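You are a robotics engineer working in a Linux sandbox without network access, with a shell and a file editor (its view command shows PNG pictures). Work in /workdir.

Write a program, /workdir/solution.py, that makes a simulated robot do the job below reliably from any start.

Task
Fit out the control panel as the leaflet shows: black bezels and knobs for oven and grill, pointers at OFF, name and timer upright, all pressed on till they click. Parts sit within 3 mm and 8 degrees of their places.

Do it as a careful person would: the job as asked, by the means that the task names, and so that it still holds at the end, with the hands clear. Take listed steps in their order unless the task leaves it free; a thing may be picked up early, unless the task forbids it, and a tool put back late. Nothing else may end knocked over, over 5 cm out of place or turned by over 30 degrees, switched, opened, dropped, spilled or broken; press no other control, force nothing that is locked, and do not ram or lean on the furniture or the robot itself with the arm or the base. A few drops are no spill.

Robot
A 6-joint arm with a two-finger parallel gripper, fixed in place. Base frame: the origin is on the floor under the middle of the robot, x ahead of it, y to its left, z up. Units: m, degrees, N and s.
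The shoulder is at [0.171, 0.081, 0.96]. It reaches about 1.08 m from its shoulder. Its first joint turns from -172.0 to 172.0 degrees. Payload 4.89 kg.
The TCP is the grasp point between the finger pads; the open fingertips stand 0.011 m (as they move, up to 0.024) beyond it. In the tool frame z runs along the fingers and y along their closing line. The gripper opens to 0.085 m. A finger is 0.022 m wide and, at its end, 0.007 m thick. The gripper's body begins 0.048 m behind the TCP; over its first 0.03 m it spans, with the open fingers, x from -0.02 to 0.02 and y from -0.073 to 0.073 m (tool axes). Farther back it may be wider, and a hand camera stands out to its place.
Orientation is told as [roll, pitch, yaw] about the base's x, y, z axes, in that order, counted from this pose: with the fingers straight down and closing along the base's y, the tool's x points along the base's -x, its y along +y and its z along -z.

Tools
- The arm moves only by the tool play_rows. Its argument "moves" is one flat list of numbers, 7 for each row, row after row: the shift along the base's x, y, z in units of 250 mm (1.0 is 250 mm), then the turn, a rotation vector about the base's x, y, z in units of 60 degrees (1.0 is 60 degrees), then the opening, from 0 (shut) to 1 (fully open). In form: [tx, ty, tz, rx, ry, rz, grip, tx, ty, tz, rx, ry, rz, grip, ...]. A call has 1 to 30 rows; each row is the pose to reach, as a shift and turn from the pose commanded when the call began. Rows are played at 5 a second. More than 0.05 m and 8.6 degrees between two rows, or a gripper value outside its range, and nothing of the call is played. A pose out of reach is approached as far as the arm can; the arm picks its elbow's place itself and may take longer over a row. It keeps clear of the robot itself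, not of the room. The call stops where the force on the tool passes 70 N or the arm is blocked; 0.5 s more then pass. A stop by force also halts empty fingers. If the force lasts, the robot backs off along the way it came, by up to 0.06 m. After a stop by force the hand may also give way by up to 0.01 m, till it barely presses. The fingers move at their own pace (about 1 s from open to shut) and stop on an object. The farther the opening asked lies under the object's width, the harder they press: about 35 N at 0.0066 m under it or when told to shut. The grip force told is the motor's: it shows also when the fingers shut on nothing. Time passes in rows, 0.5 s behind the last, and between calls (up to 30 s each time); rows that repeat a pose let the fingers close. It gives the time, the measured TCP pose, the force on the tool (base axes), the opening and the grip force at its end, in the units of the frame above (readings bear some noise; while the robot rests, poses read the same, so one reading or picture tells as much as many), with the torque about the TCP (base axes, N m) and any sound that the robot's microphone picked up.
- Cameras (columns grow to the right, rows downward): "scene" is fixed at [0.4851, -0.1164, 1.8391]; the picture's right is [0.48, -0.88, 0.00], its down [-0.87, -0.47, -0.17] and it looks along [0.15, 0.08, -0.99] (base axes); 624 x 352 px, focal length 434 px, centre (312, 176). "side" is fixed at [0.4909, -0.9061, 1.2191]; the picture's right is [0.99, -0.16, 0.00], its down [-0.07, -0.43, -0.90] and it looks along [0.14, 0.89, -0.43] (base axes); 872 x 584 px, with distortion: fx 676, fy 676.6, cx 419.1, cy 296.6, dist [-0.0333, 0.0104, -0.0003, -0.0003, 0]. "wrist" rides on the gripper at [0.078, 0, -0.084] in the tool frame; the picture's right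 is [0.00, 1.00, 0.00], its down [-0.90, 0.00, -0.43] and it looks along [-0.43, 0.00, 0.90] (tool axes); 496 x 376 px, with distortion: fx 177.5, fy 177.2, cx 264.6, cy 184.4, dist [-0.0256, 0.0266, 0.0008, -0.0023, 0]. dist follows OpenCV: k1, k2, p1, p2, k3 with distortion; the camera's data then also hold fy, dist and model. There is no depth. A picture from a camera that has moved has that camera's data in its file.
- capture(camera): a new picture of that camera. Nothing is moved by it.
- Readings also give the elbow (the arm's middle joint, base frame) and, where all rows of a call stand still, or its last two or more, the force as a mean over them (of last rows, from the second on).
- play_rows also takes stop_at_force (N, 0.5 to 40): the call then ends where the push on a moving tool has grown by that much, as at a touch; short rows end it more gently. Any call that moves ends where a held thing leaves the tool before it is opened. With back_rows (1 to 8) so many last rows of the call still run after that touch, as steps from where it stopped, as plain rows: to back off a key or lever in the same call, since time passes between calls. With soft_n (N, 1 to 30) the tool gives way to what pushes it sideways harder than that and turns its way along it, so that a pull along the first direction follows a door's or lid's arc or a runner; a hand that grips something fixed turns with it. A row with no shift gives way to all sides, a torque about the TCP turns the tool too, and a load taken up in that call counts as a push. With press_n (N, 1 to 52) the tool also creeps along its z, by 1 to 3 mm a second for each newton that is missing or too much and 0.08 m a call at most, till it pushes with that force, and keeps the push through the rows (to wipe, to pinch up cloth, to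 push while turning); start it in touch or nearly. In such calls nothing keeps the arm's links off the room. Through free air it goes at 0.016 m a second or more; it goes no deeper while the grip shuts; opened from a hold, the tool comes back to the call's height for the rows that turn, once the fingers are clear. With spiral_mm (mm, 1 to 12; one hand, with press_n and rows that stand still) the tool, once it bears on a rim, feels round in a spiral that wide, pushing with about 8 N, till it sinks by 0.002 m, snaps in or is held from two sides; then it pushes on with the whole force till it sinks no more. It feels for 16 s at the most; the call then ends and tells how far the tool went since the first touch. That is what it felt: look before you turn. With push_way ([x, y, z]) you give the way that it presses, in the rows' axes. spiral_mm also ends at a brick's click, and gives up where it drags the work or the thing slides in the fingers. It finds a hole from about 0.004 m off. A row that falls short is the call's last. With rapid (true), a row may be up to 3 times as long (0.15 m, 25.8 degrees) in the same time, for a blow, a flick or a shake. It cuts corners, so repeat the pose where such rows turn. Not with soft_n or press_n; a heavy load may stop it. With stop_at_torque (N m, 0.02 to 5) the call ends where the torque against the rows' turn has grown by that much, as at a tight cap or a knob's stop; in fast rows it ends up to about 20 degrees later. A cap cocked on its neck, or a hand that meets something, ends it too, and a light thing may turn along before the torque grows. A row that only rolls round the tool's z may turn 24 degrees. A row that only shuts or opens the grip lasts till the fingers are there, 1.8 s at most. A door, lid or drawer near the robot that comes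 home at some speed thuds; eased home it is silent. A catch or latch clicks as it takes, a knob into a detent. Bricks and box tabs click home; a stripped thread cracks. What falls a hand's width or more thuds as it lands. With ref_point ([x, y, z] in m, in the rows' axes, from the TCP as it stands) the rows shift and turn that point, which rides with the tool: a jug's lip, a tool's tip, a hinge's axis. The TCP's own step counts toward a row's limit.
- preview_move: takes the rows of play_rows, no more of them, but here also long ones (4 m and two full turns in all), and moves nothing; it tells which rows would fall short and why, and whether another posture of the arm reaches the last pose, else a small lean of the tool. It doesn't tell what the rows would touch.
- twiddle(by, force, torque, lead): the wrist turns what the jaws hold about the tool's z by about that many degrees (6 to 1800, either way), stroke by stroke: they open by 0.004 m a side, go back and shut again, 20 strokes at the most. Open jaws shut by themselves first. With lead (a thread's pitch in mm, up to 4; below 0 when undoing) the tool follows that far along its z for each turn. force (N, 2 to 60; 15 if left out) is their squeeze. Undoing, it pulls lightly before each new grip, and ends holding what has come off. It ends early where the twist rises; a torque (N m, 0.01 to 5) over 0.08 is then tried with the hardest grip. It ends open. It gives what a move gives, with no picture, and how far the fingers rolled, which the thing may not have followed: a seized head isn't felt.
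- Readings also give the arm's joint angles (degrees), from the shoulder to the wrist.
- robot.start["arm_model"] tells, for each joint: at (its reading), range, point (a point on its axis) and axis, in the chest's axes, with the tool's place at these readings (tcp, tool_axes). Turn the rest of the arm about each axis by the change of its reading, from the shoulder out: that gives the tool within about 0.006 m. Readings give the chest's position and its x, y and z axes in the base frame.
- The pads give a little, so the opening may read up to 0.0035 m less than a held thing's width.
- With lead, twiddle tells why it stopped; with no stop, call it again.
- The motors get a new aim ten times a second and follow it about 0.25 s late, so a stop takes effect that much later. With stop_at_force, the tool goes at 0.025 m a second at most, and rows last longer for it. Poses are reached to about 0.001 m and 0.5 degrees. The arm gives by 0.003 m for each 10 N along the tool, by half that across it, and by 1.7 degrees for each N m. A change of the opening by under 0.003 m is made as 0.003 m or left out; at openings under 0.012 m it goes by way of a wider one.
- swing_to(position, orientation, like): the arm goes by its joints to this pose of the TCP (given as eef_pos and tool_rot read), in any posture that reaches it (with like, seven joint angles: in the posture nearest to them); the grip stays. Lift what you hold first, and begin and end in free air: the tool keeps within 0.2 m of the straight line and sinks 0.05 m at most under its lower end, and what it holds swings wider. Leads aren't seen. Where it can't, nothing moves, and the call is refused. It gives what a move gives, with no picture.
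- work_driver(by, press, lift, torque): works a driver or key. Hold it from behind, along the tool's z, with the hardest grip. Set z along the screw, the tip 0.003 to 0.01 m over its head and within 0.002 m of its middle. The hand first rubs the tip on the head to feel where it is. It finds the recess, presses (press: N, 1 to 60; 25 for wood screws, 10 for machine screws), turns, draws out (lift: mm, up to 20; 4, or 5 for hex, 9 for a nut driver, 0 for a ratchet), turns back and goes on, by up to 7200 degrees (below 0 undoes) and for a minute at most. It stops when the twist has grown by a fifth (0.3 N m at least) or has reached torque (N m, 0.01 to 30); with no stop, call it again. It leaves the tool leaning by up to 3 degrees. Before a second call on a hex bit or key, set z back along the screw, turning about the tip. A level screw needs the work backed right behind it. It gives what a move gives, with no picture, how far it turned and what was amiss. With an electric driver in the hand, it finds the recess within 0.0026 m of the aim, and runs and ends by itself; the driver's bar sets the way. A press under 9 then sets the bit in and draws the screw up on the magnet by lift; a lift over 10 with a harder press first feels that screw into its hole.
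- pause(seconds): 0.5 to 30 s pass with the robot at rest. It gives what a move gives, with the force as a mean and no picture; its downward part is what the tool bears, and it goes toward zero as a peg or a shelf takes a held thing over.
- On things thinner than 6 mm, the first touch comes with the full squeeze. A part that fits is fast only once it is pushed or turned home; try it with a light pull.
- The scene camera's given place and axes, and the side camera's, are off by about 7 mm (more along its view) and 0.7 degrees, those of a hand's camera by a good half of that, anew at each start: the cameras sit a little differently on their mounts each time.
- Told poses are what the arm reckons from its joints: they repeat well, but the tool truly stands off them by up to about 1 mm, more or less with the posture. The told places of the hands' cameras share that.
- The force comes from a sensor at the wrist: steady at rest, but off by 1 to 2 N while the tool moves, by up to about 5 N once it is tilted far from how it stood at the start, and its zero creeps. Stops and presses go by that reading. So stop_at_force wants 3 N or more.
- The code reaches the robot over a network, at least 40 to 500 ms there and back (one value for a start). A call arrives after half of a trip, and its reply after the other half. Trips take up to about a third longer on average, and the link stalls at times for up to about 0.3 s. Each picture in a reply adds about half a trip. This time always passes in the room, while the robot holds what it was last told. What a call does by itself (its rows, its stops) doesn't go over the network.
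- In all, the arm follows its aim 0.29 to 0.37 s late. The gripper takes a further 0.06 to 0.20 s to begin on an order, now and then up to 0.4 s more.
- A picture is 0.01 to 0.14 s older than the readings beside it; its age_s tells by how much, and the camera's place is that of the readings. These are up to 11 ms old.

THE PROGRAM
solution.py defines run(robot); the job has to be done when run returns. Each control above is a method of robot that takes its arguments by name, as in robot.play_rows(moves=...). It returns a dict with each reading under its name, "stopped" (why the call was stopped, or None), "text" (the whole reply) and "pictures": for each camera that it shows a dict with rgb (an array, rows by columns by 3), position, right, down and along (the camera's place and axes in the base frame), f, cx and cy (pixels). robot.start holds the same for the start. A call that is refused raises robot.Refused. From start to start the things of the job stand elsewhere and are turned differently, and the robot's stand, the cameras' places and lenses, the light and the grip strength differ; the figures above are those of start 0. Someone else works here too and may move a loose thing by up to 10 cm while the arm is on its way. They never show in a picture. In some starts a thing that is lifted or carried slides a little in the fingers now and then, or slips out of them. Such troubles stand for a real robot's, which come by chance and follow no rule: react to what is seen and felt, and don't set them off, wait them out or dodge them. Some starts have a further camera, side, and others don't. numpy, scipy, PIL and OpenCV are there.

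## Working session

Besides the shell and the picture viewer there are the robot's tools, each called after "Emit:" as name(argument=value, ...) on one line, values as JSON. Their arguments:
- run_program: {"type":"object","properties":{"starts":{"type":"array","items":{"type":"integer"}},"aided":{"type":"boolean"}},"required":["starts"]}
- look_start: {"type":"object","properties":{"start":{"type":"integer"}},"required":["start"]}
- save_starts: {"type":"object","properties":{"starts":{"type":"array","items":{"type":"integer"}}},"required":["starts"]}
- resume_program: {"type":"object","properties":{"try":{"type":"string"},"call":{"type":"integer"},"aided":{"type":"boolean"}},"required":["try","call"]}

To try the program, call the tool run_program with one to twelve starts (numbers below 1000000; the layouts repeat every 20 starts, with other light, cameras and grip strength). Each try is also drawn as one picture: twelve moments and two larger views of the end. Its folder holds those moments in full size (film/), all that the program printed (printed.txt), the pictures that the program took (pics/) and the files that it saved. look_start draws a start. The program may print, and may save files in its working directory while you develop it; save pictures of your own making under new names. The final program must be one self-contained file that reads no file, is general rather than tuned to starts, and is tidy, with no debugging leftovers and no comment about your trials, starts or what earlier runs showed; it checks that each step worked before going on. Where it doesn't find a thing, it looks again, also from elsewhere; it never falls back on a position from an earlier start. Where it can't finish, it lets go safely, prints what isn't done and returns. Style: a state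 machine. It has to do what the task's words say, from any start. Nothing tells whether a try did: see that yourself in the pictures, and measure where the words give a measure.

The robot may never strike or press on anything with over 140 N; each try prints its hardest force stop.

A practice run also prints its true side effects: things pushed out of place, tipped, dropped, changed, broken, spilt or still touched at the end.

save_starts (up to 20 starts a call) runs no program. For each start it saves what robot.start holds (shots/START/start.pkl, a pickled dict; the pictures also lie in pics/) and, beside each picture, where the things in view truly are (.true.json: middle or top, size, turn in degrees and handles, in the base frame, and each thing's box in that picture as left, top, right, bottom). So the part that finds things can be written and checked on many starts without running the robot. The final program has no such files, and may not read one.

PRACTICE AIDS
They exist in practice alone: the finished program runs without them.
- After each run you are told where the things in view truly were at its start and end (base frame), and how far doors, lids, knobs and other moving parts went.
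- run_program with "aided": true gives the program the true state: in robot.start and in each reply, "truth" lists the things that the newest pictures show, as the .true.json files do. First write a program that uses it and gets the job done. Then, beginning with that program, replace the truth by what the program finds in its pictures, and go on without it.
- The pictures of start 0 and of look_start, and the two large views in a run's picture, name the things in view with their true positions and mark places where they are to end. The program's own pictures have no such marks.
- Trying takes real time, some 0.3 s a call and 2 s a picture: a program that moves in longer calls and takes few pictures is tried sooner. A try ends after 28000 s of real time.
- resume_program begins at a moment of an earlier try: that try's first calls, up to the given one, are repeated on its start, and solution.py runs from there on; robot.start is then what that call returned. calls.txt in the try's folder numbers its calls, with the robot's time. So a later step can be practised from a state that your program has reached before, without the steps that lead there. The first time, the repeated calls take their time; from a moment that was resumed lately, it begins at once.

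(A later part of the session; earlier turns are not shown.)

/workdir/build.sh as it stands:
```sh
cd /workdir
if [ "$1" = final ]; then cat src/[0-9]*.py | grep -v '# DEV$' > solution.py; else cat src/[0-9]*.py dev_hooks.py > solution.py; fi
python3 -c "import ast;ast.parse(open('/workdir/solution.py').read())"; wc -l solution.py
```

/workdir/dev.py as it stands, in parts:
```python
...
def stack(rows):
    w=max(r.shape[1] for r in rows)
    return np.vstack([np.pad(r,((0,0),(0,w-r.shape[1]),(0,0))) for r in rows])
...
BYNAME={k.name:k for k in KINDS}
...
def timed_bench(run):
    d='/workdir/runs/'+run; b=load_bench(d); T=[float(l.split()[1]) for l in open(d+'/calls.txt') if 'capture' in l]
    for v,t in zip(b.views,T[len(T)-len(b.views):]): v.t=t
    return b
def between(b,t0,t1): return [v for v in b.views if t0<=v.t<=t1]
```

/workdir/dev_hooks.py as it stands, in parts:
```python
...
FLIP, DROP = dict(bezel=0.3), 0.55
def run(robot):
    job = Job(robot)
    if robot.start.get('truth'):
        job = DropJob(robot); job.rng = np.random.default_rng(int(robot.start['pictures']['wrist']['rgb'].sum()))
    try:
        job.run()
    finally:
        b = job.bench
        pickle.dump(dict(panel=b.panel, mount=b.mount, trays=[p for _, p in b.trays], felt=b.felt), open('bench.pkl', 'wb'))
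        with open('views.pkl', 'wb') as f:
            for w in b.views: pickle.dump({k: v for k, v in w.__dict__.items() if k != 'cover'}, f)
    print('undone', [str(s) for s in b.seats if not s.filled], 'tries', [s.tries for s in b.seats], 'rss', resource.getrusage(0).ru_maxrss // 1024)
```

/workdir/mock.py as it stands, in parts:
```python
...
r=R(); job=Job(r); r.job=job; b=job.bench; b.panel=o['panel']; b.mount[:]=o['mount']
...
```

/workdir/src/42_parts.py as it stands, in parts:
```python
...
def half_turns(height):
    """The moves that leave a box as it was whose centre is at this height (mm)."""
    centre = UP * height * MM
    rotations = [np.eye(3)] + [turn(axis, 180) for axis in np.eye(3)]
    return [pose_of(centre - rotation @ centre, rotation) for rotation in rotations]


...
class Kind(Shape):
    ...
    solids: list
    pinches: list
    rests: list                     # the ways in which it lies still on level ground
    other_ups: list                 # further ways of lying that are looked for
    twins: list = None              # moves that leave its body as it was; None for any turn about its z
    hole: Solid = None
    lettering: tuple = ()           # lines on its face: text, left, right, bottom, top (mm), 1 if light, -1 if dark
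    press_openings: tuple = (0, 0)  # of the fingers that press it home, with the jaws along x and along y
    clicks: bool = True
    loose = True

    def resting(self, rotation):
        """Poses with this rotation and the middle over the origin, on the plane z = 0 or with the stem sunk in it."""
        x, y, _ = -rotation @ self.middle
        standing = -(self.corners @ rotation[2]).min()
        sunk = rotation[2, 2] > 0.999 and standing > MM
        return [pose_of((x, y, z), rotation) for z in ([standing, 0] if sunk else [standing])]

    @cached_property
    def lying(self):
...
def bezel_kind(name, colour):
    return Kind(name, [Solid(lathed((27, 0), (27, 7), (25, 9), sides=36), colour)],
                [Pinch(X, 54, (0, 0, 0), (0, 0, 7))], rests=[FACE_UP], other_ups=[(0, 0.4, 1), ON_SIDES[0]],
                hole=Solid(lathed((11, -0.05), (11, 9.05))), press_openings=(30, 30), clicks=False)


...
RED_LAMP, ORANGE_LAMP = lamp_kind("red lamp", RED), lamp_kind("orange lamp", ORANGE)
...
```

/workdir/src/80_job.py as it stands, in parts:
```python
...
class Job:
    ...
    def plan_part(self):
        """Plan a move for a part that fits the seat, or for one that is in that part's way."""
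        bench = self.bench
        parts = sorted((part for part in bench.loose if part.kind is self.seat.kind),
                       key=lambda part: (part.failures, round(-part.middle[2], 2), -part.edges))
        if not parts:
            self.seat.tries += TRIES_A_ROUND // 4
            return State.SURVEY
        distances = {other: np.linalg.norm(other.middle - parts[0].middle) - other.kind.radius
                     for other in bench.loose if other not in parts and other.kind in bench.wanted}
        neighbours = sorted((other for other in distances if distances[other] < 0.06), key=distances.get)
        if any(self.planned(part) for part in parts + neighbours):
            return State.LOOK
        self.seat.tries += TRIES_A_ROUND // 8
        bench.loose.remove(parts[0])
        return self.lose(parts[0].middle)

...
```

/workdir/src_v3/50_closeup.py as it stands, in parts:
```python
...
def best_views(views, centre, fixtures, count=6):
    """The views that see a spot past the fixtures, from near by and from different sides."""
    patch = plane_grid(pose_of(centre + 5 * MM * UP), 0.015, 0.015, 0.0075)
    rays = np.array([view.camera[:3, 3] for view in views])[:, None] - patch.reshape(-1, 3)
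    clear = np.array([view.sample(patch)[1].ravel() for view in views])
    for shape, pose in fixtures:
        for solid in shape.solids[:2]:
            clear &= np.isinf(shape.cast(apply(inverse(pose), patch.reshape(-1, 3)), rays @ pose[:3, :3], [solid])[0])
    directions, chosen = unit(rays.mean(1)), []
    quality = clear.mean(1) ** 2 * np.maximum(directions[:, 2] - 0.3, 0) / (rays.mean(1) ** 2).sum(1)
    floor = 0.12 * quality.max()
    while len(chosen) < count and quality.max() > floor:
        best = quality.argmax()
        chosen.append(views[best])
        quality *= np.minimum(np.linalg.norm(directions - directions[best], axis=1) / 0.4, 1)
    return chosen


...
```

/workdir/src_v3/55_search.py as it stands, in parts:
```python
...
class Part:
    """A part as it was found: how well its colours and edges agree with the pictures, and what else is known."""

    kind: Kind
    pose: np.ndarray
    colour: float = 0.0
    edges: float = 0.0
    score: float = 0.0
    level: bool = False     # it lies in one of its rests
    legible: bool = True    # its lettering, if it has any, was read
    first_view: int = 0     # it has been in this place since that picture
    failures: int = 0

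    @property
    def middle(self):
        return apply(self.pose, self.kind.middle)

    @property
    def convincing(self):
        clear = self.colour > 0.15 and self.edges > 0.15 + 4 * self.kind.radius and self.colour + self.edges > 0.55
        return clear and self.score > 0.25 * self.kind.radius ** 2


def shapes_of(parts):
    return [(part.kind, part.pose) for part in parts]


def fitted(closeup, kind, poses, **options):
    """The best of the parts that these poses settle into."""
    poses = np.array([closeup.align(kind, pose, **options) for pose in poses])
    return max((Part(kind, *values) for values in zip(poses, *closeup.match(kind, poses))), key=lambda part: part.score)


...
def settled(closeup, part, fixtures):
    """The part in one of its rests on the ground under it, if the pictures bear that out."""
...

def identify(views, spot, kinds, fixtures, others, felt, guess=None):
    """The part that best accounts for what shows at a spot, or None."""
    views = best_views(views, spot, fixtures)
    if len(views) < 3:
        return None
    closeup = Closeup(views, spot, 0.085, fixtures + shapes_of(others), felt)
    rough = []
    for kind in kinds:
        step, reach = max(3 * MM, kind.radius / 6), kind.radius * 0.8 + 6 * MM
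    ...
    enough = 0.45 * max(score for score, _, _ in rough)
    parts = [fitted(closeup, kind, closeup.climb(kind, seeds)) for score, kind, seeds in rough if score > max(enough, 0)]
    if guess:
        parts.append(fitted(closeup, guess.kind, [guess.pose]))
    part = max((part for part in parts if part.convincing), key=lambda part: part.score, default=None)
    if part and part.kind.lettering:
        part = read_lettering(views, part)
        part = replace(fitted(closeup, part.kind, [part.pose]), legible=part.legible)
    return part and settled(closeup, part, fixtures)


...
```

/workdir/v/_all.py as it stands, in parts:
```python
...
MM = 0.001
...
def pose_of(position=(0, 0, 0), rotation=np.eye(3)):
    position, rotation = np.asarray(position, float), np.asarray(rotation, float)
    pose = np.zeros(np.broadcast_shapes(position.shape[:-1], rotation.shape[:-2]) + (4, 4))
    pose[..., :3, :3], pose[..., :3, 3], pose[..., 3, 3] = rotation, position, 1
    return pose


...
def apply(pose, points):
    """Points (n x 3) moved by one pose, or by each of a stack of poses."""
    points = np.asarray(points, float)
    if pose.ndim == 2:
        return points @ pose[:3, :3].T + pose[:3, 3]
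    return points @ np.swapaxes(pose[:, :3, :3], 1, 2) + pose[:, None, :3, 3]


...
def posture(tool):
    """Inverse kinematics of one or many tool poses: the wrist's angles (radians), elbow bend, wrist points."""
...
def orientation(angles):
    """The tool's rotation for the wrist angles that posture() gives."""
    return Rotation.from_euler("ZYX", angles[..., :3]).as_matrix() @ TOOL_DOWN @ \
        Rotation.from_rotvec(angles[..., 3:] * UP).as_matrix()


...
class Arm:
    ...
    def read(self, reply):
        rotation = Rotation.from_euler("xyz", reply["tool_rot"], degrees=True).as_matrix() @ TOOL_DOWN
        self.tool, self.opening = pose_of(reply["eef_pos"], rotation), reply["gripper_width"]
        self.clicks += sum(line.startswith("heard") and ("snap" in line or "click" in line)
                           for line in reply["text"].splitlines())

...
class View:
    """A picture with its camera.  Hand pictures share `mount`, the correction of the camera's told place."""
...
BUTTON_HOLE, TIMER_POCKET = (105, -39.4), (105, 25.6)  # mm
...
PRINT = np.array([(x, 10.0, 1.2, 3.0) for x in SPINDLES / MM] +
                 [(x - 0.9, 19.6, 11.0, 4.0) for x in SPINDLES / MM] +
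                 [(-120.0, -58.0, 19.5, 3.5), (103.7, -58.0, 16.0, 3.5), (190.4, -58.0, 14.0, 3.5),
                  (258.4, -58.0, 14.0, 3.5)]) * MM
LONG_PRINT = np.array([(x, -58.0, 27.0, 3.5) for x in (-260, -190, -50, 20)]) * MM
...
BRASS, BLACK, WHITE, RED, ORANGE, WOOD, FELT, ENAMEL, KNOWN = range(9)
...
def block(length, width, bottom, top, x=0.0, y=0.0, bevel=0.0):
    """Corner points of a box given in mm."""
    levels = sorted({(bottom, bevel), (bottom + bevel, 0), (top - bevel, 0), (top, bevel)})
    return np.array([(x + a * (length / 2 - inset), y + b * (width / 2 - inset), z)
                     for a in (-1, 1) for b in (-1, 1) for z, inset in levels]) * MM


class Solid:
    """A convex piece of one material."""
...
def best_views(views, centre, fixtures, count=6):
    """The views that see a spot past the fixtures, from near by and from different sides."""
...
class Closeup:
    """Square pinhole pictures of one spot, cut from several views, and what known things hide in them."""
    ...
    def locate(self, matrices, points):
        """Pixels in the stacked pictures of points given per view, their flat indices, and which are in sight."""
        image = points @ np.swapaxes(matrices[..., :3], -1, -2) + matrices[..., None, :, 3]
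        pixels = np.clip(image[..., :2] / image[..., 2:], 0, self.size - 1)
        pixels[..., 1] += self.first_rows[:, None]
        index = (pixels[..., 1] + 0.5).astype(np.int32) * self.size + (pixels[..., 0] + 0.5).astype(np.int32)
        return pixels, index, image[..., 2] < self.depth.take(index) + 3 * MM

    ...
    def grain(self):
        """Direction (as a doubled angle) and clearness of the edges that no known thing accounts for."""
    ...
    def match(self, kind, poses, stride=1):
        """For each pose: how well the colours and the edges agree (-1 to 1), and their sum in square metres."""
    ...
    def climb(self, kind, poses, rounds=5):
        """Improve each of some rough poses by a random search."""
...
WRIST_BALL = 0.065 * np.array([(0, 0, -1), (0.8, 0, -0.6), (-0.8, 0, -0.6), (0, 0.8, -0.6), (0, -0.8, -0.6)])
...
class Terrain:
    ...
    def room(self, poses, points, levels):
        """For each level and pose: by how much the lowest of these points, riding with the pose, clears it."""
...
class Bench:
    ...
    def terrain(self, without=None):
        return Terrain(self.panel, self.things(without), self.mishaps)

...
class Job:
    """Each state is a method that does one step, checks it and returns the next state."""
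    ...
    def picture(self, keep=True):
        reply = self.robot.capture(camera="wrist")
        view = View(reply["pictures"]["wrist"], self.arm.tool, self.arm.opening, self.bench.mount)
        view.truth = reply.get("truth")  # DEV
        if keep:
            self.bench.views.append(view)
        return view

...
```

```bash
cd /workdir; cp -r src src_v4; python3 - <<'E'
import re
def sub(f,a,b):
    s=open(f).read(); assert s.count(a)==1,(f,a,s.count(a)); open(f,'w').write(s.replace(a,b))
sub('src/42_parts.py','''    clicks: bool = True
    loose = True
''','''    clicks: bool = True
    chamfered: bool = False         # only a chamfer tells its face from its back
    loose = True
''')
sub('src/42_parts.py','press_openings=(30, 30), clicks=False)','press_openings=(30, 30), clicks=False, chamfered=True)')
sub('src/55_search.py','''    legible: bool = True    # its lettering, if it has any, was read
''','''    legible: bool = True    # its lettering or its chamfer showed which way round it lies
''')
sub('src/55_search.py','''        return clear and self.score > 0.25 * self.kind.radius ** 2
''','''        return clear and self.score > 0.25 * self.kind.radius ** 2

    def may_be(self, kind):
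        """Whether it is of a kind or could be: a lamp that stands on its cap hides its colour."""
        return kind is self.kind or {kind, self.kind} == {RED_LAMP, ORANGE_LAMP} and self.pose[2, 2] < -0.9
''')
sub('src/55_search.py','''def identify(views''','''def read_chamfer(closeup, part):
    """The part turned face down if its edges show that clearly, else face up; on its rim they don't tell."""
    poses = sorted((part.pose @ move for move in half_turns(part.kind.middle[2] / MM)[:2]), key=lambda pose: pose[2, 2])
    down, up = (fitted(closeup, part.kind, [pose]) for pose in poses)
    return replace(down if down.edges > 1.06 * up.edges else up, legible=up.pose[2, 2] > 0.4)


def identify(views''')
sub('src/55_search.py','''    return part and settled(closeup, part, fixtures)
''','''    if part and part.kind.chamfered:
        part = read_chamfer(closeup, part)
    return part and settled(closeup, part, fixtures)
''')
sub('src/80_job.py','''        parts = sorted((part for part in bench.loose if part.kind is self.seat.kind),
                       key=lambda part: (part.failures, round(-part.middle[2], 2), -part.edges))
''','''        parts = sorted((part for part in bench.loose if part.may_be(kind)),
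                       key=lambda part: (part.kind is not kind, part.failures, round(-part.middle[2], 2), -part.edges))
''')
sub('src/80_job.py','''        """Plan a move for a part that fits the seat, or for one that is in that part's way."""
        bench = self.bench
''','''        """Plan a move for a part that fits the seat, or for one that is in that part's way."""
        bench, kind = self.bench, self.seat.kind
''')
E
cat t36.py; cat t35.py | head -50; ls runs | tail -30; sed -n 1,60p runs/012_start49/log.txt
```

```text
from dev import *
def cases():
    for run,d,name,tilt,pose,vs,felt,panel,trays in pickle.load(open('v/bezels.pkl','rb')):
        b=Bench(); b.panel,b.felt,b.trays=panel,felt,list(zip((LEFT_TRAY,RIGHT_TRAY),trays))
        for w in vs:
            v=View.__new__(View); v.__dict__.update(w); v.cover=None; b.views.append(v)
        yield run,d,tilt,Part(BYNAME[name],pose),b
if __name__=='__main__':
    rows={0:[],1:[]}
    for run,d,tilt,q,b in cases():
        cu=Closeup(b.views,q.middle,0.036,b.fixtures,b.felt,0.5*MM); im=draw(cu,[],1.5 if 0 else 1).copy()
        cv2.putText(im,f'{run[-2:]} {d} t{tilt}',(2,12),0,0.42,(255,255,255)); rows[int(tilt>100)].append(im)
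    n=len(rows[1]); up=[r for r in rows[0] if r.shape==rows[1][0].shape][::4][:n]
    save('a',cv2.resize(np.hstack([stack(rows[1]),stack(up+[0*up[0]]*(n-len(up)))]),None,fx=1.3,fy=1.3,interpolation=cv2.INTER_CUBIC))
from dev import *
import re
# collect bezel looks: views near the time, pose from log, truth tilt
out=[]
for run in ('013_start73','013_start75','013_start77','013_start79','013_start60'):
    b=timed_bench(run); L=open(f'runs/{run}/log.txt').read().split('\n'); t=0
    for i,l in enumerate(L):
        m=re.match(r'(\d+)s cpu',l)
        if m: t=int(m.group(1))
        m=re.match(r'    part (\w+ bezel) \((.*?)\) tilt (\S+) yaw (\S+) .*?(d\d+).*tilt (\d+) yaw',l)
        if m:
            t1=next(int(x.group(1)) for x in (re.match(r'(\d+)s cpu',y) for y in L[i:]) if x)
            vs=between(b,t,t1+1)[:3]; k=BYNAME[m.group(1)]; mid=np.array(m.group(2).split(),float)*MM
            q=identify(vs,mid,[k],b.fixtures,[],b.felt)
            if q: out.append((run,m.group(5),k.name,int(m.group(6)),q.pose,[dict((a,c) for a,c in v.__dict__.items() if a!='cover') for v in vs],b.felt,b.panel,[p for _,p in b.trays]))
pickle.dump(out,open('v/bezels.pkl','wb')); print(len(out),[o[3] for o in out])
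008_start34
008_start35
008_start36
008_start37
008_start38
008_start39
009_start44
010_start40
010_start42
010_start45
010_start49
010_start52
010_start58
011_start61
011_start66
011_start68
011_start69
011_start70
011_start72
012_start49
012_start63
012_start67
012_start71
012_start74
012_start76
013_start60
013_start73
013_start75
013_start77
013_start79
0s cpu1 FIND_PANEL 
    call 11  err (0.20 -1.0 0.20) 0.00 F (-0.80 -0.10 -0.30) w 85.1 
4s cpu1 SURVEY 
    call 13  err (-1.1 0.50 -0.40) 0.25 F (0.20 0.60 -0.10) w 85.1 
    call 4  err (0.60 -0.40 0.20) 0.28 F (-0.40 0.70 0.10) w 85.1 
    call 4  err (-0.20 0.10 0.10) 0.22 F (-0.30 0.50 -0.20) w 85.1 
    call 4  err (0.90 1.0 0.10) 0.28 F (-0.40 0.40 0.20) w 85.1 
    call 4  err (-0.60 -0.50 0.30) 0.22 F (-0.20 0.50 -0.70) w 85.1 
    call 9  err (-0.30 0.30 -0.30) 0.20 F (-0.80 0.20 0.30) w 85.1 
    call 4  err (0.30 0.57 -0.10) 0.32 F (-0.60 -0.20 -0.30) w 85.1 
    call 4  err (0.60 -0.87 0.40) 0.32 F (-0.30 -0.20 -0.30) w 85.1 
    call 4  err (-0.10 0.40 -0.30) 0.22 F (-0.60 -0.20 -0.30) w 85.1 
    call 4  err (-0.30 0.17 -0.20) 0.36 F (0.20 0.00 0.00) w 85.1 
    call 4  err (0.50 -0.07 0.00) 0.14 F (-0.80 -0.40 -0.80) w 85.1 
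    call 4  err (-0.50 0.40 0.00) 0.10 F (-0.40 0.60 -0.60) w 85.1 
    call 4  err (0.20 -0.23 0.00) 0.10 F (-0.30 -0.20 -1.0) w 85.1 
    call 4  err (-0.70 0.23 0.40) 0.10 F (-0.30 0.30 -0.30) w 85.1 
    call 4  err (0.50 0.10 -0.20) 0.14 F (-0.60 -0.30 -0.40) w 85.1 
    call 24  err (0.40 -0.40 -0.50) 0.46 F (-0.40 -0.10 -0.40) w 85.1 
    call 4  err (-0.50 0.13 0.40) 0.33 F (-0.60 0.40 -0.60) w 85.1 
    call 4  err (-0.20 -0.63 -0.20) 0.14 F (-0.20 0.80 -0.50) w 85.1 
    call 4  err (0.20 0.30 0.20) 0.44 F (0.10 -0.30 -0.50) w 85.1 
    call 4  err (0.10 -0.47 0.20) 0.14 F (-0.60 0.10 -0.70) w 85.1 
    call 4  err (-0.30 0.77 0.00) 0.14 F (-0.80 0.10 -0.20) w 85.1 
    call 4  err (0.10 -0.30 -0.60) 0.17 F (0.10 0.40 0.20) w 85.1 
    call 4  err (-0.00 0.13 0.40) 0.55 F (-0.40 0.20 -0.30) w 85.1 
    call 4  err (-0.00 -0.03 0.00) 0.22 F (-0.60 0.20 -0.80) w 85.1 
    call 4  err (-0.60 0.00 0.20) 0.52 F (-0.60 0.00 -0.30) w 85.1 
    call 7  err (1.1 -0.00 0.10) 0.55 F (-0.30 0.20 -0.20) w 85.1 
    call 4  err (-0.50 0.10 -0.40) 0.22 F (-0.20 0.00 -0.30) w 85.1 
    call 4  err (0.40 -0.20 0.50) 0.30 F (-0.20 -0.20 -0.60) w 85.1 
    call 4  err (0.20 0.50 -0.60) 0.17 F (-0.70 0.00 -0.40) w 85.1 
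    call 4  err (-0.90 -0.10 -0.20) 0.17 F (-0.10 0.00 -0.30) w 85.1 
79s cpu72 CHOOSE 
    found red lamp (673.6 30.2 765.3) 0.00 0.67 0.53 True True
    found orange lamp (724.3 16.6 747.9) 90.0 0.38 0.32 True True
    found brass knob (597.0 -176.1 766.1) 0.00 0.83 0.51 True True
    found brass knob (699.1 -254.5 766.0) 0.00 0.81 0.52 True True
    found timer frame (674.1 -412.2 757.5) 0.00 0.82 0.71 True True
    found brass bezel (703.9 295.0 756.5) 0.00 0.87 0.60 True True
    found brass knob (575.1 -422.3 766.0) 0.00 0.72 0.49 True True
    found brass knob (674.8 -176.6 766.0) 0.00 0.83 0.55 True True
    found name plate (673.7 -504.5 763.0) 0.00 0.59 0.65 True True
    found brass knob (599.0 -354.8 766.1) 0.00 0.84 0.55 True True
    found button (738.5 85.0 752.0) 180.0 0.49 0.49 True True
    found timer (674.4 -332.2 763.0) 0.00 0.66 0.60 True True
    found black knob (596.8 -259.9 766.1) 0.00 0.77 0.55 True True
    found black knob (596.8 -512.5 766.1) 0.00 0.75 0.51 True True
    found brass bezel (554.0 293.4 756.3) 0.00 0.78 0.71 True True
    found black bezel (690.7 193.8 756.5) 0.00 0.77 0.63 True True
    found brass bezel (592.6 197.1 756.5) 0.00 0.89 0.75 True True
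    found black bezel (594.1 113.1 756.5) 0.00 0.78 0.68 True True
    found brass bezel (630.2 -52.4 756.5) 0.00 0.87 0.72 True True
    found brass bezel (595.6 29.0 756.5) 0.00 0.88 0.73 True True
79s cpu73 PLAN_PART button at 105 mm along the panel
79s cpu79 LOOK button at 105 mm along the panel rss361
    call 12  err (0.30 -0.41 1.0) 0.37 F (-0.40 -0.20 -0.60) w 22.4 
    call 6  err (-0.26 0.31 -0.66) 0.37 F (-0.40 -0.30 -0.10) w 22.4 
    call 5  err (0.58 -0.54 -0.10) 0.50 F (-0.40 -0.10 0.00) w 22.4 
    still orange lamp 0.42 0.33 1.4
```

```bash
cd /workdir; export OMP_NUM_THREADS=1 OPENBLAS_NUM_THREADS=1; cat > t38.py <<'E'
from dev import *
import re, os
F=half_turns(4.5)[1]
for run in sys.argv[1:]:
    if not os.path.exists(f'runs/{run}/bench.pkl'): continue
    try: b=timed_bench(run)
    except Exception as e: print(run,e); continue
    L=open(f'runs/{run}/log.txt').read().split('\n'); t=0; R=[];S=[]
    for i,l in enumerate(L):
        m=re.match(r'(\d+)s cpu',l)
        if m: t=int(m.group(1))
        m=re.match(r'    (part|found) (\w+ bezel) \((.*?)\)',l)
        if m:
            t1=next(int(x.group(1)) for x in (re.match(r'(\d+)s cpu',y) for y in L[i:]) if x)
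            vs=between(b,0,t1+1); k=BYNAME[m.group(2)]; mid=np.array(m.group(3).split(),float)*MM
            vs=best_views(vs,mid,b.fixtures)
            cu=Closeup(vs,mid,0.085,b.fixtures,b.felt)
            q=fitted(cu,k,[pose_of(mid-k.middle)])
            up,down=[fitted(cu,k,[p]) for p in (q.pose,q.pose@F)]
            (R if m.group(1)=='part' else S).append(down.edges/up.edges)
    print(run,'look',np.round(R,2),'survey',np.round(S,2),flush=True)
E
(python3 t38.py 011_start61 011_start66 011_start68 011_start69 011_start70 011_start72 010_start40 010_start42 010_start45 > v/o1.txt 2>&1 &) ; python3 t38.py 012_start49 012_start63 012_start67 012_start71 012_start74 012_start76 010_start49 010_start52 010_start58; sleep 5; cat v/o1.txt
```

```text
012_start49 look [0.94 0.94 0.95 0.95 0.95 0.92 0.93] survey [1.   0.94 0.97 0.94 0.94 0.94 0.95]
012_start63 look [0.95 0.94 0.94 0.96 0.91 0.93 0.98] survey [1.   0.96 0.95 0.96 0.99 0.92 0.95 0.93 0.96 0.96 0.93 0.94 0.95]
012_start67 look [0.95 0.92 0.96 0.96 0.95 0.93 0.97] survey [0.94 0.96 0.95 0.95 0.95 0.98 0.92]
012_start71 look [0.95 0.97 0.98 0.91 0.94 0.95 1.  ] survey [0.98 0.95 0.99 0.99 0.96 0.98 0.95]
012_start74 look [0.94 0.96 0.98 0.99 0.97 0.94 0.96 0.95 0.98 0.94] survey [0.96 0.97 0.98 0.94 0.96 0.95 0.94]
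012_start76 look [0.96 0.94 0.95 0.94 0.95 0.95 0.92 0.97] survey [0.96 0.95 0.96 0.92 0.96 0.95 0.93]
011_start61 look [0.95 0.92 0.96 0.95 0.95 0.98 0.93] survey [0.96 0.97 0.94 0.96 0.96 0.96 0.97]
011_start66 look [0.96 0.95 0.93 0.94 0.94 0.93 0.94 0.96] survey [0.93 0.94 0.97 0.95 0.94 0.97 0.95]
011_start68 look [0.95 0.98 0.93 0.94 0.94 0.94 1.  ] survey [1.02 0.91 0.96 0.98 0.94 0.94 0.98]
011_start69 look [0.95 0.92 0.95 0.94 0.91 0.94 0.93] survey [0.99 0.93 0.93 0.96 0.95 0.97 0.95]
011_start70 look [0.94 0.92 0.97 0.96 0.94 0.93 0.93 0.98 0.91] survey [0.95 0.96 0.99 0.96 0.94 0.96 0.97]
011_start72 look [0.93 0.95 0.93 0.95 0.95 0.98 0.94] survey [0.98 0.96 0.94 0.93 0.97 0.96 0.95]
Traceback (most recent call last):
  File "/workdir/t38.py", line 17, in <module>
    cu=Closeup(vs,mid,0.085,b.fixtures,b.felt)
  File "/workdir/v/_all.py", line 817, in __init__
    for view, eye, facing in zip(views, self.eyes, np.swapaxes(self.axes, 1, 2)):
                                                   ~~~~~~~~~~~^^^^^^^^^^^^^^^^^
numpy.exceptions.AxisError: axis1: axis 1 is out of bounds for array of dimension 1Traceback (most recent call last):
  File "/workdir/t38.py", line 17, in <module>
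    cu=Closeup(vs,mid,0.085,b.fixtures,b.felt)
  File "/workdir/v/_all.py", line 817, in __init__
    for view, eye, facing in zip(views, self.eyes, np.swapaxes(self.axes, 1, 2)):
                                                   ~~~~~~~~~~~^^^^^^^^^^^^^^^^^
    return _wrapfunc(a, 'swapaxes', axis1, axis2)
    return bound(*args, **kwds)
numpy.exceptions.AxisError: axis1: axis 1 is out of bounds for array of dimension 1
```

```bash
cd /workdir; export OMP_NUM_THREADS=1 OPENBLAS_NUM_THREADS=1; python3 - <<'E'
def sub(f,a,b):
    s=open(f).read(); assert s.count(a)==1,(f,a,s.count(a)); open(f,'w').write(s.replace(a,b))
sub('src/50_closeup.py','''    """The views that see a spot past the fixtures, from near by and from different sides."""
''','''    """The views that see a spot past the fixtures, from near by and from different sides."""
    if not views:
        return []
''')
E
bash build.sh; time python3 mock.py 2>&1 | tail -15; awk 'length>120{print FILENAME": "FNR": "length}' src/*.py
```

```text
1997 solution.py
20 221
349s cpu133 LEAVE 
[] 355
src/10_arm.py: 81: 121
src/45_fixtures.py: 23: 122
src/45_fixtures.py: 26: 121
src/50_closeup.py: 79: 125
src/50_closeup.py: 115: 121
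src/50_closeup.py: 130: 122
src/55_search.py: 154: 121
src/60_grasps.py: 49: 128
src/60_grasps.py: 82: 124
src/60_grasps.py: 145: 122
src/70_bench.py: 98: 132
src/70_bench.py: 137: 131
real	2m16.666s
user	2m11.852s
sys	0m1.387s
```

```bash
cd /workdir; for x in 10_arm:81 45_fixtures:23 45_fixtures:26 50_closeup:79 50_closeup:115 50_closeup:130 55_search:154 60_grasps:49 60_grasps:82 60_grasps:145; do f=${x%:*}; n=${x#*:}; echo "== $x"; sed -n "$((n-1)),$((n+1))p" src/$f.py; done
python3 - <<'E'
import ast,re,glob
s=''.join(open(f).read() for f in sorted(glob.glob('/workdir/src/[0-9]*.py')))
s='\n'.join(l for l in s.split('\n') if not l.endswith('# DEV'))
t=ast.parse(s)
import collections
names=collections.Counter(re.findall(r'[A-Za-z_]\w*',s))
for n in ast.walk(t):
    ids=[]
    if isinstance(n,(ast.FunctionDef,ast.ClassDef)): ids=[n.name]
    if isinstance(n,ast.Name) and isinstance(n.ctx,ast.Store): ids=[n.id]
    if isinstance(n,ast.Attribute) and isinstance(n.ctx,ast.Store): ids=[n.attr]
    if isinstance(n,ast.alias): ids=[n.asname or n.name]
    for i in ids:
        if names[i]==1: print('once',i)
# unused locals
for f in ast.walk(t):
    if isinstance(f,ast.FunctionDef):
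        st={n.id for n in ast.walk(f) if isinstance(n,ast.Name) and isinstance(n.ctx,ast.Store)}|{a.arg for a in f.args.args}
        ld={n.id for n in ast.walk(f) if isinstance(n,ast.Name) and isinstance(n.ctx,ast.Load)}
        u=st-ld-{'_','self'}
        if u: print('unused in',f.name,u)
E
```

```text
== 10_arm:81
        share = np.linspace(0, 1, count + 1)[:, None]
        poses = pose_of(start[:3, 3] + share * (goal[:3, 3] - start[:3, 3]), orientation(first + share * (last - first)))
        if max(gap(a, b)[1] for a, b in zip(poses, poses[1:])) < 8:
== 45_fixtures:23
              *[Solid(lathed((r, -1), (r, top), x=x, y=y, sides=12), colour) for x, y, r, top, colour in (
                  (190, 50, 13, 0.1, ORANGE), (260, 50, 13, 0.1, RED), (190, 50, 7, 0.2, BLACK), (260, 50, 7, 0.2, BLACK),
                  (*BUTTON_HOLE, 6.5, 0.1, WHITE), (-150, 50, 4, 0.1, BLACK), (-90, 50, 4, 0.1, BLACK))],
== 45_fixtures:26
              Solid(block(60, 34, -1, 0.1, *TIMER_POCKET)),
              *[Solid(block(2 * a + 2, 2 * b + 2, -1, 0.1, x, y)) for x, y, a, b in np.vstack([PRINT, LONG_PRINT]) / MM])
# The room behind the panel in which the leaflet leans.
== 50_closeup:79
        grain = self.grain.reshape(-1, 2)[index]
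        edge = ((grain[..., 0] * (x * x - y * y) + grain[..., 1] * 2 * x * y) / (x * x + y * y + 0.02) * edges_seen).mean(-1)
        return (colour.sum(-1) / np.maximum(faces_seen.mean(-1).sum(-1), 0.2),
== 50_closeup:115
        pixels, _, in_sight = self.locate(self.matrices, points)
        moved = np.stack([self.locate(self.matrices, points + 1e-4 * axis)[0] - pixels for axis in np.eye(3)], -1) / 1e-4
        along = unit((moved @ tangents[..., None])[..., 0])
== 50_closeup:130
        arms = points - apply(pose, shape.middle)
        return offsets.ravel(), weights.ravel(), np.concatenate([per_shift, np.cross(arms, per_shift)], -1).reshape(-1, 6)

== 55_search:154
    enough = 0.45 * max(score for score, _, _ in rough)
    parts = [fitted(closeup, kind, closeup.climb(kind, seeds)) for score, kind, seeds in rough if score > max(enough, 0)]
    if guess:
== 60_grasps:49
            x, y, z = np.moveaxis(matrices[:, :3, :3] @ np.float32(points.T) + matrices[:, :3, 3:], 1, 0)
            cells = np.clip(y + 0.5, 0, rows - 1).astype(np.int32) * columns + np.clip(x + 0.5, 0, columns - 1).astype(np.int32)
            found.append([(z - self.levels[level].take(cells)).min(1) for level in levels])
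== 60_grasps:82
    live = live[reachable(tools[live], 20) & reachable(shifted(tools[live], 0.05 * UP), 14)]
    live = live[terrain.room(pose_of(posture(tools[live])[2].reshape(-1, 3)), WRIST_BALL, [3]).reshape(-1, 3).min(1) > 0.01]
    for costs_here, opening in zip(costs, openings):
== 60_grasps:145
    if kind.twins:
        return np.array([pose @ twin for twin in kind.twins if twin[2, 2] > 0 and (twin[0, 0] > 0 or not kind.lettering)])
    return spun_level(pose) @ np.array([flat_pose(0, 0, 0, spin) for spin in range(0, 360, 15)])
once __str__
once survey
once choose
once plan_part
once lift
once carry
once give_back
once set_down
once insert
```

```bash
cd /workdir; python3 - <<'E'
def sub(f,a,b):
    f='src/'+f+'.py'
    s=open(f).read(); assert s.count(a)==1,(f,a,s.count(a)); open(f,'w').write(s.replace(a,b))
sub('10_arm','''        poses = pose_of(start[:3, 3] + share * (goal[:3, 3] - start[:3, 3]), orientation(first + share * (last - first)))
''','''        poses = pose_of(start[:3, 3] + share * (goal - start)[:3, 3], orientation(first + share * (last - first)))
''')
sub('45_fixtures','''                  (190, 50, 13, 0.1, ORANGE), (260, 50, 13, 0.1, RED), (190, 50, 7, 0.2, BLACK), (260, 50, 7, 0.2, BLACK),
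                  (*BUTTON_HOLE, 6.5, 0.1, WHITE), (-150, 50, 4, 0.1, BLACK), (-90, 50, 4, 0.1, BLACK))],
''','''                  (190, 50, 13, 0.1, ORANGE), (260, 50, 13, 0.1, RED), (190, 50, 7, 0.2, BLACK),
                  (260, 50, 7, 0.2, BLACK), (*BUTTON_HOLE, 6.5, 0.1, WHITE), (-150, 50, 4, 0.1, BLACK),
                  (-90, 50, 4, 0.1, BLACK))],
''')
sub('45_fixtures','''              *[Solid(block(2 * a + 2, 2 * b + 2, -1, 0.1, x, y)) for x, y, a, b in np.vstack([PRINT, LONG_PRINT]) / MM])
''','''              *[Solid(block(2 * a + 2, 2 * b + 2, -1, 0.1, x, y))
                for x, y, a, b in np.vstack([PRINT, LONG_PRINT]) / MM])
''')
sub('50_closeup','''        edge = ((grain[..., 0] * (x * x - y * y) + grain[..., 1] * 2 * x * y) / (x * x + y * y + 0.02) * edges_seen).mean(-1)
''','''        parallel = (grain[..., 0] * (x * x - y * y) + grain[..., 1] * 2 * x * y) / (x * x + y * y + 0.02)
        edge = (parallel * edges_seen).mean(-1)
''')
sub('50_closeup','''        moved = np.stack([self.locate(self.matrices, points + 1e-4 * axis)[0] - pixels for axis in np.eye(3)], -1) / 1e-4
''','''        moved = np.stack([self.locate(self.matrices, points + step)[0] - pixels for step in np.eye(3) / 1e4], -1) * 1e4
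''')
sub('50_closeup','''        arms = points - apply(pose, shape.middle)
        return offsets.ravel(), weights.ravel(), np.concatenate([per_shift, np.cross(arms, per_shift)], -1).reshape(-1, 6)
''','''        per_turn = np.cross(points - apply(pose, shape.middle), per_shift)
        return offsets.ravel(), weights.ravel(), np.concatenate([per_shift, per_turn], -1).reshape(-1, 6)
''')
sub('55_search','''    enough = 0.45 * max(score for score, _, _ in rough)
    parts = [fitted(closeup, kind, closeup.climb(kind, seeds)) for score, kind, seeds in rough if score > max(enough, 0)]
''','''    enough = max(0, 0.45 * max(score for score, _, _ in rough))
    parts = [fitted(closeup, kind, closeup.climb(kind, seeds)) for score, kind, seeds in rough if score > enough]
''')
sub('60_grasps','''            cells = np.clip(y + 0.5, 0, rows - 1).astype(np.int32) * columns + np.clip(x + 0.5, 0, columns - 1).astype(np.int32)
''','''            cells = np.clip(y + 0.5, 0, rows - 1).astype(np.int32) * columns
            cells += np.clip(x + 0.5, 0, columns - 1).astype(np.int32)
''')
sub('60_grasps','''    live = live[terrain.room(pose_of(posture(tools[live])[2].reshape(-1, 3)), WRIST_BALL, [3]).reshape(-1, 3).min(1) > 0.01]
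''','''    joints = pose_of(posture(tools[live])[2].reshape(-1, 3))
    live = live[terrain.room(joints, WRIST_BALL, [3]).reshape(-1, 3).min(1) > 0.01]
''')
sub('60_grasps','''        return np.array([pose @ twin for twin in kind.twins if twin[2, 2] > 0 and (twin[0, 0] > 0 or not kind.lettering)])
''','''        return pose @ [twin for twin in kind.twins if twin[2, 2] > 0 and (twin[0, 0] > 0 or not kind.lettering)]
''')
sub('80_job','''        reply = self.robot.capture(camera="wrist")
        view = View(reply["pictures"]["wrist"], self.arm.tool, self.arm.opening, self.bench.mount)
        view.truth = reply.get("truth")  # DEV
''','''        picture = self.robot.capture(camera="wrist")["pictures"]["wrist"]
        view = View(picture, self.arm.tool, self.arm.opening, self.bench.mount)
''')
s=open('dev_hooks.py').read()
s=s.replace("def run(robot):\n    job = Job(robot)\n","def run(robot):\n    capture = robot.capture\n    def cap(**k):\n        r = capture(**k); View.truth = r.get('truth'); return r\n    job = Job(robot)\n")
s=s.replace("    try:\n        job.run()","    job.robot = type('R', (), dict(capture=staticmethod(cap), start=robot.start, Refused=robot.Refused))\n    try:\n        job.run()")
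open('dev_hooks.py','w').write(s)
E
tail -22 dev_hooks.py; cat mock.py | head -60; awk 'length>120 && !/# DEV/{print FILENAME": "FNR": "length}' src/*.py
```

```text
                    self.spoiled.add(self.seat)
                    self.travel(goal, apply(inverse(self.plan.grasp), self.part.kind.edge_points[0]))
                    arm.move_fingers(FULL_OPENING); dev_note('TEST drop at', apply(inverse(self.bench.panel), arm.tool[:3, 3]) / MM)
                    return self.lose_from_hand()
        return Job.carry(self)
FLIP, DROP = dict(bezel=0.3), 0.55
def run(robot):
    capture = robot.capture
    def cap(**k):
        r = capture(**k); View.truth = r.get('truth'); return r
    job = Job(robot)
    if robot.start.get('truth'):
        job = DropJob(robot); job.rng = np.random.default_rng(int(robot.start['pictures']['wrist']['rgb'].sum()))
    job.robot = type('R', (), dict(capture=staticmethod(cap), start=robot.start, Refused=robot.Refused))
    try:
        job.run()
    finally:
        b = job.bench
        pickle.dump(dict(panel=b.panel, mount=b.mount, trays=[p for _, p in b.trays], felt=b.felt), open('bench.pkl', 'wb'))
        with open('views.pkl', 'wb') as f:
            for w in b.views: pickle.dump({k: v for k, v in w.__dict__.items() if k != 'cover'}, f)
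    print('undone', [str(s) for s in b.seats if not s.filled], 'tries', [s.tries for s in b.seats], 'rss', resource.getrusage(0).ru_maxrss // 1024)
# smoke test: runs the job's states on a robot that obeys and replays pictures of run 009
import os,sys,pickle,json,glob,numpy as np
os.makedirs('/tmp/mock',exist_ok=True); os.chdir('/tmp/mock'); open('log.txt','w')
exec(compile(open('/workdir/solution.py').read(),'/workdir/solution.py','exec'))
o=pickle.load(open('/workdir/runs/009_start44/bench.pkl','rb'))
class R:
    class Refused(Exception): pass
    def __init__(s):
        s.t=pose_of((0.4,-0.2,1.02),TOOL_DOWN); s.w=0.085; s.n=0; s.start=s.rep(); s.job=None
    def rep(s,stop=None,text=''):
        return dict(eef_pos=s.t[:3,3].copy(),tool_rot=Rotation.from_matrix(s.t[:3,:3]@TOOL_DOWN.T).as_euler('xyz',degrees=True),gripper_width=s.w,text=text,stopped=stop,time_s=s.n,force=[0,0,0])
    def play_rows(s,moves,**k):
        m=np.reshape(moves,(-1,7)); s.n+=1; assert len(m)<=30
        d=np.diff(np.vstack([np.zeros(7),m]),axis=0); assert np.linalg.norm(d[:,:3],axis=1).max()*0.25<=0.05
        m=m[-1]; s.t=pose_of(s.t[:3,3]+m[:3]*.25,Rotation.from_rotvec(m[3:6]*60,degrees=True).as_matrix()@s.t[:3,:3]); s.w=m[6]*.085
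        j=s.job
        if s.w==0 and j.state is not State.PRESS: s.w=j.plan.pinch.width*MM
        if j.state is State.PRESS and 'stop_at_force' in k: s.t=shifted(s.t,0.004*UP); return s.rep('touch')
        return s.rep(text='heard: snap' if 'press_n' in k and 'spiral_mm' not in k else '')
r=R(); job=Job(r); r.job=job; b=job.bench; b.panel=o['panel']; b.mount[:]=o['mount']
V=[]
for w in o['views']:
    v=View.__new__(View); v.__dict__.update(w); v.cover=None; v.mount=b.mount; v.truth=None; V.append(v)
V=V[:30]+V[-6:]; del o
b.views=V[:30]; b.take_stock(0); print(len(b.loose),resource.getrusage(0).ru_maxrss//1024)
def picture(keep=True):
    if keep: b.views.append(V[30+len(b.views)%6] if job.state is State.INSPECT else V[0])
    return V[0]
job.picture=picture
dev_hand=lambda job:None
b.review=lambda *a:None; b.follow_panel=lambda *a:None; b.inspect=lambda s,v:setattr(s,'inspected',True) or True
b.examine=lambda p:p
dev_part=lambda *a:None
job.state=State.CHOOSE; job.run(); print([str(s) for s in b.seats if not s.filled],resource.getrusage(0).ru_maxrss//1024)
```

```bash
cd /workdir; export OMP_NUM_THREADS=1 OPENBLAS_NUM_THREADS=1; bash build.sh; python3 mock.py 2>&1 | tail -5
```

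```text
2005 solution.py
20 223
349s cpu133 LEAVE 
[] 362
```

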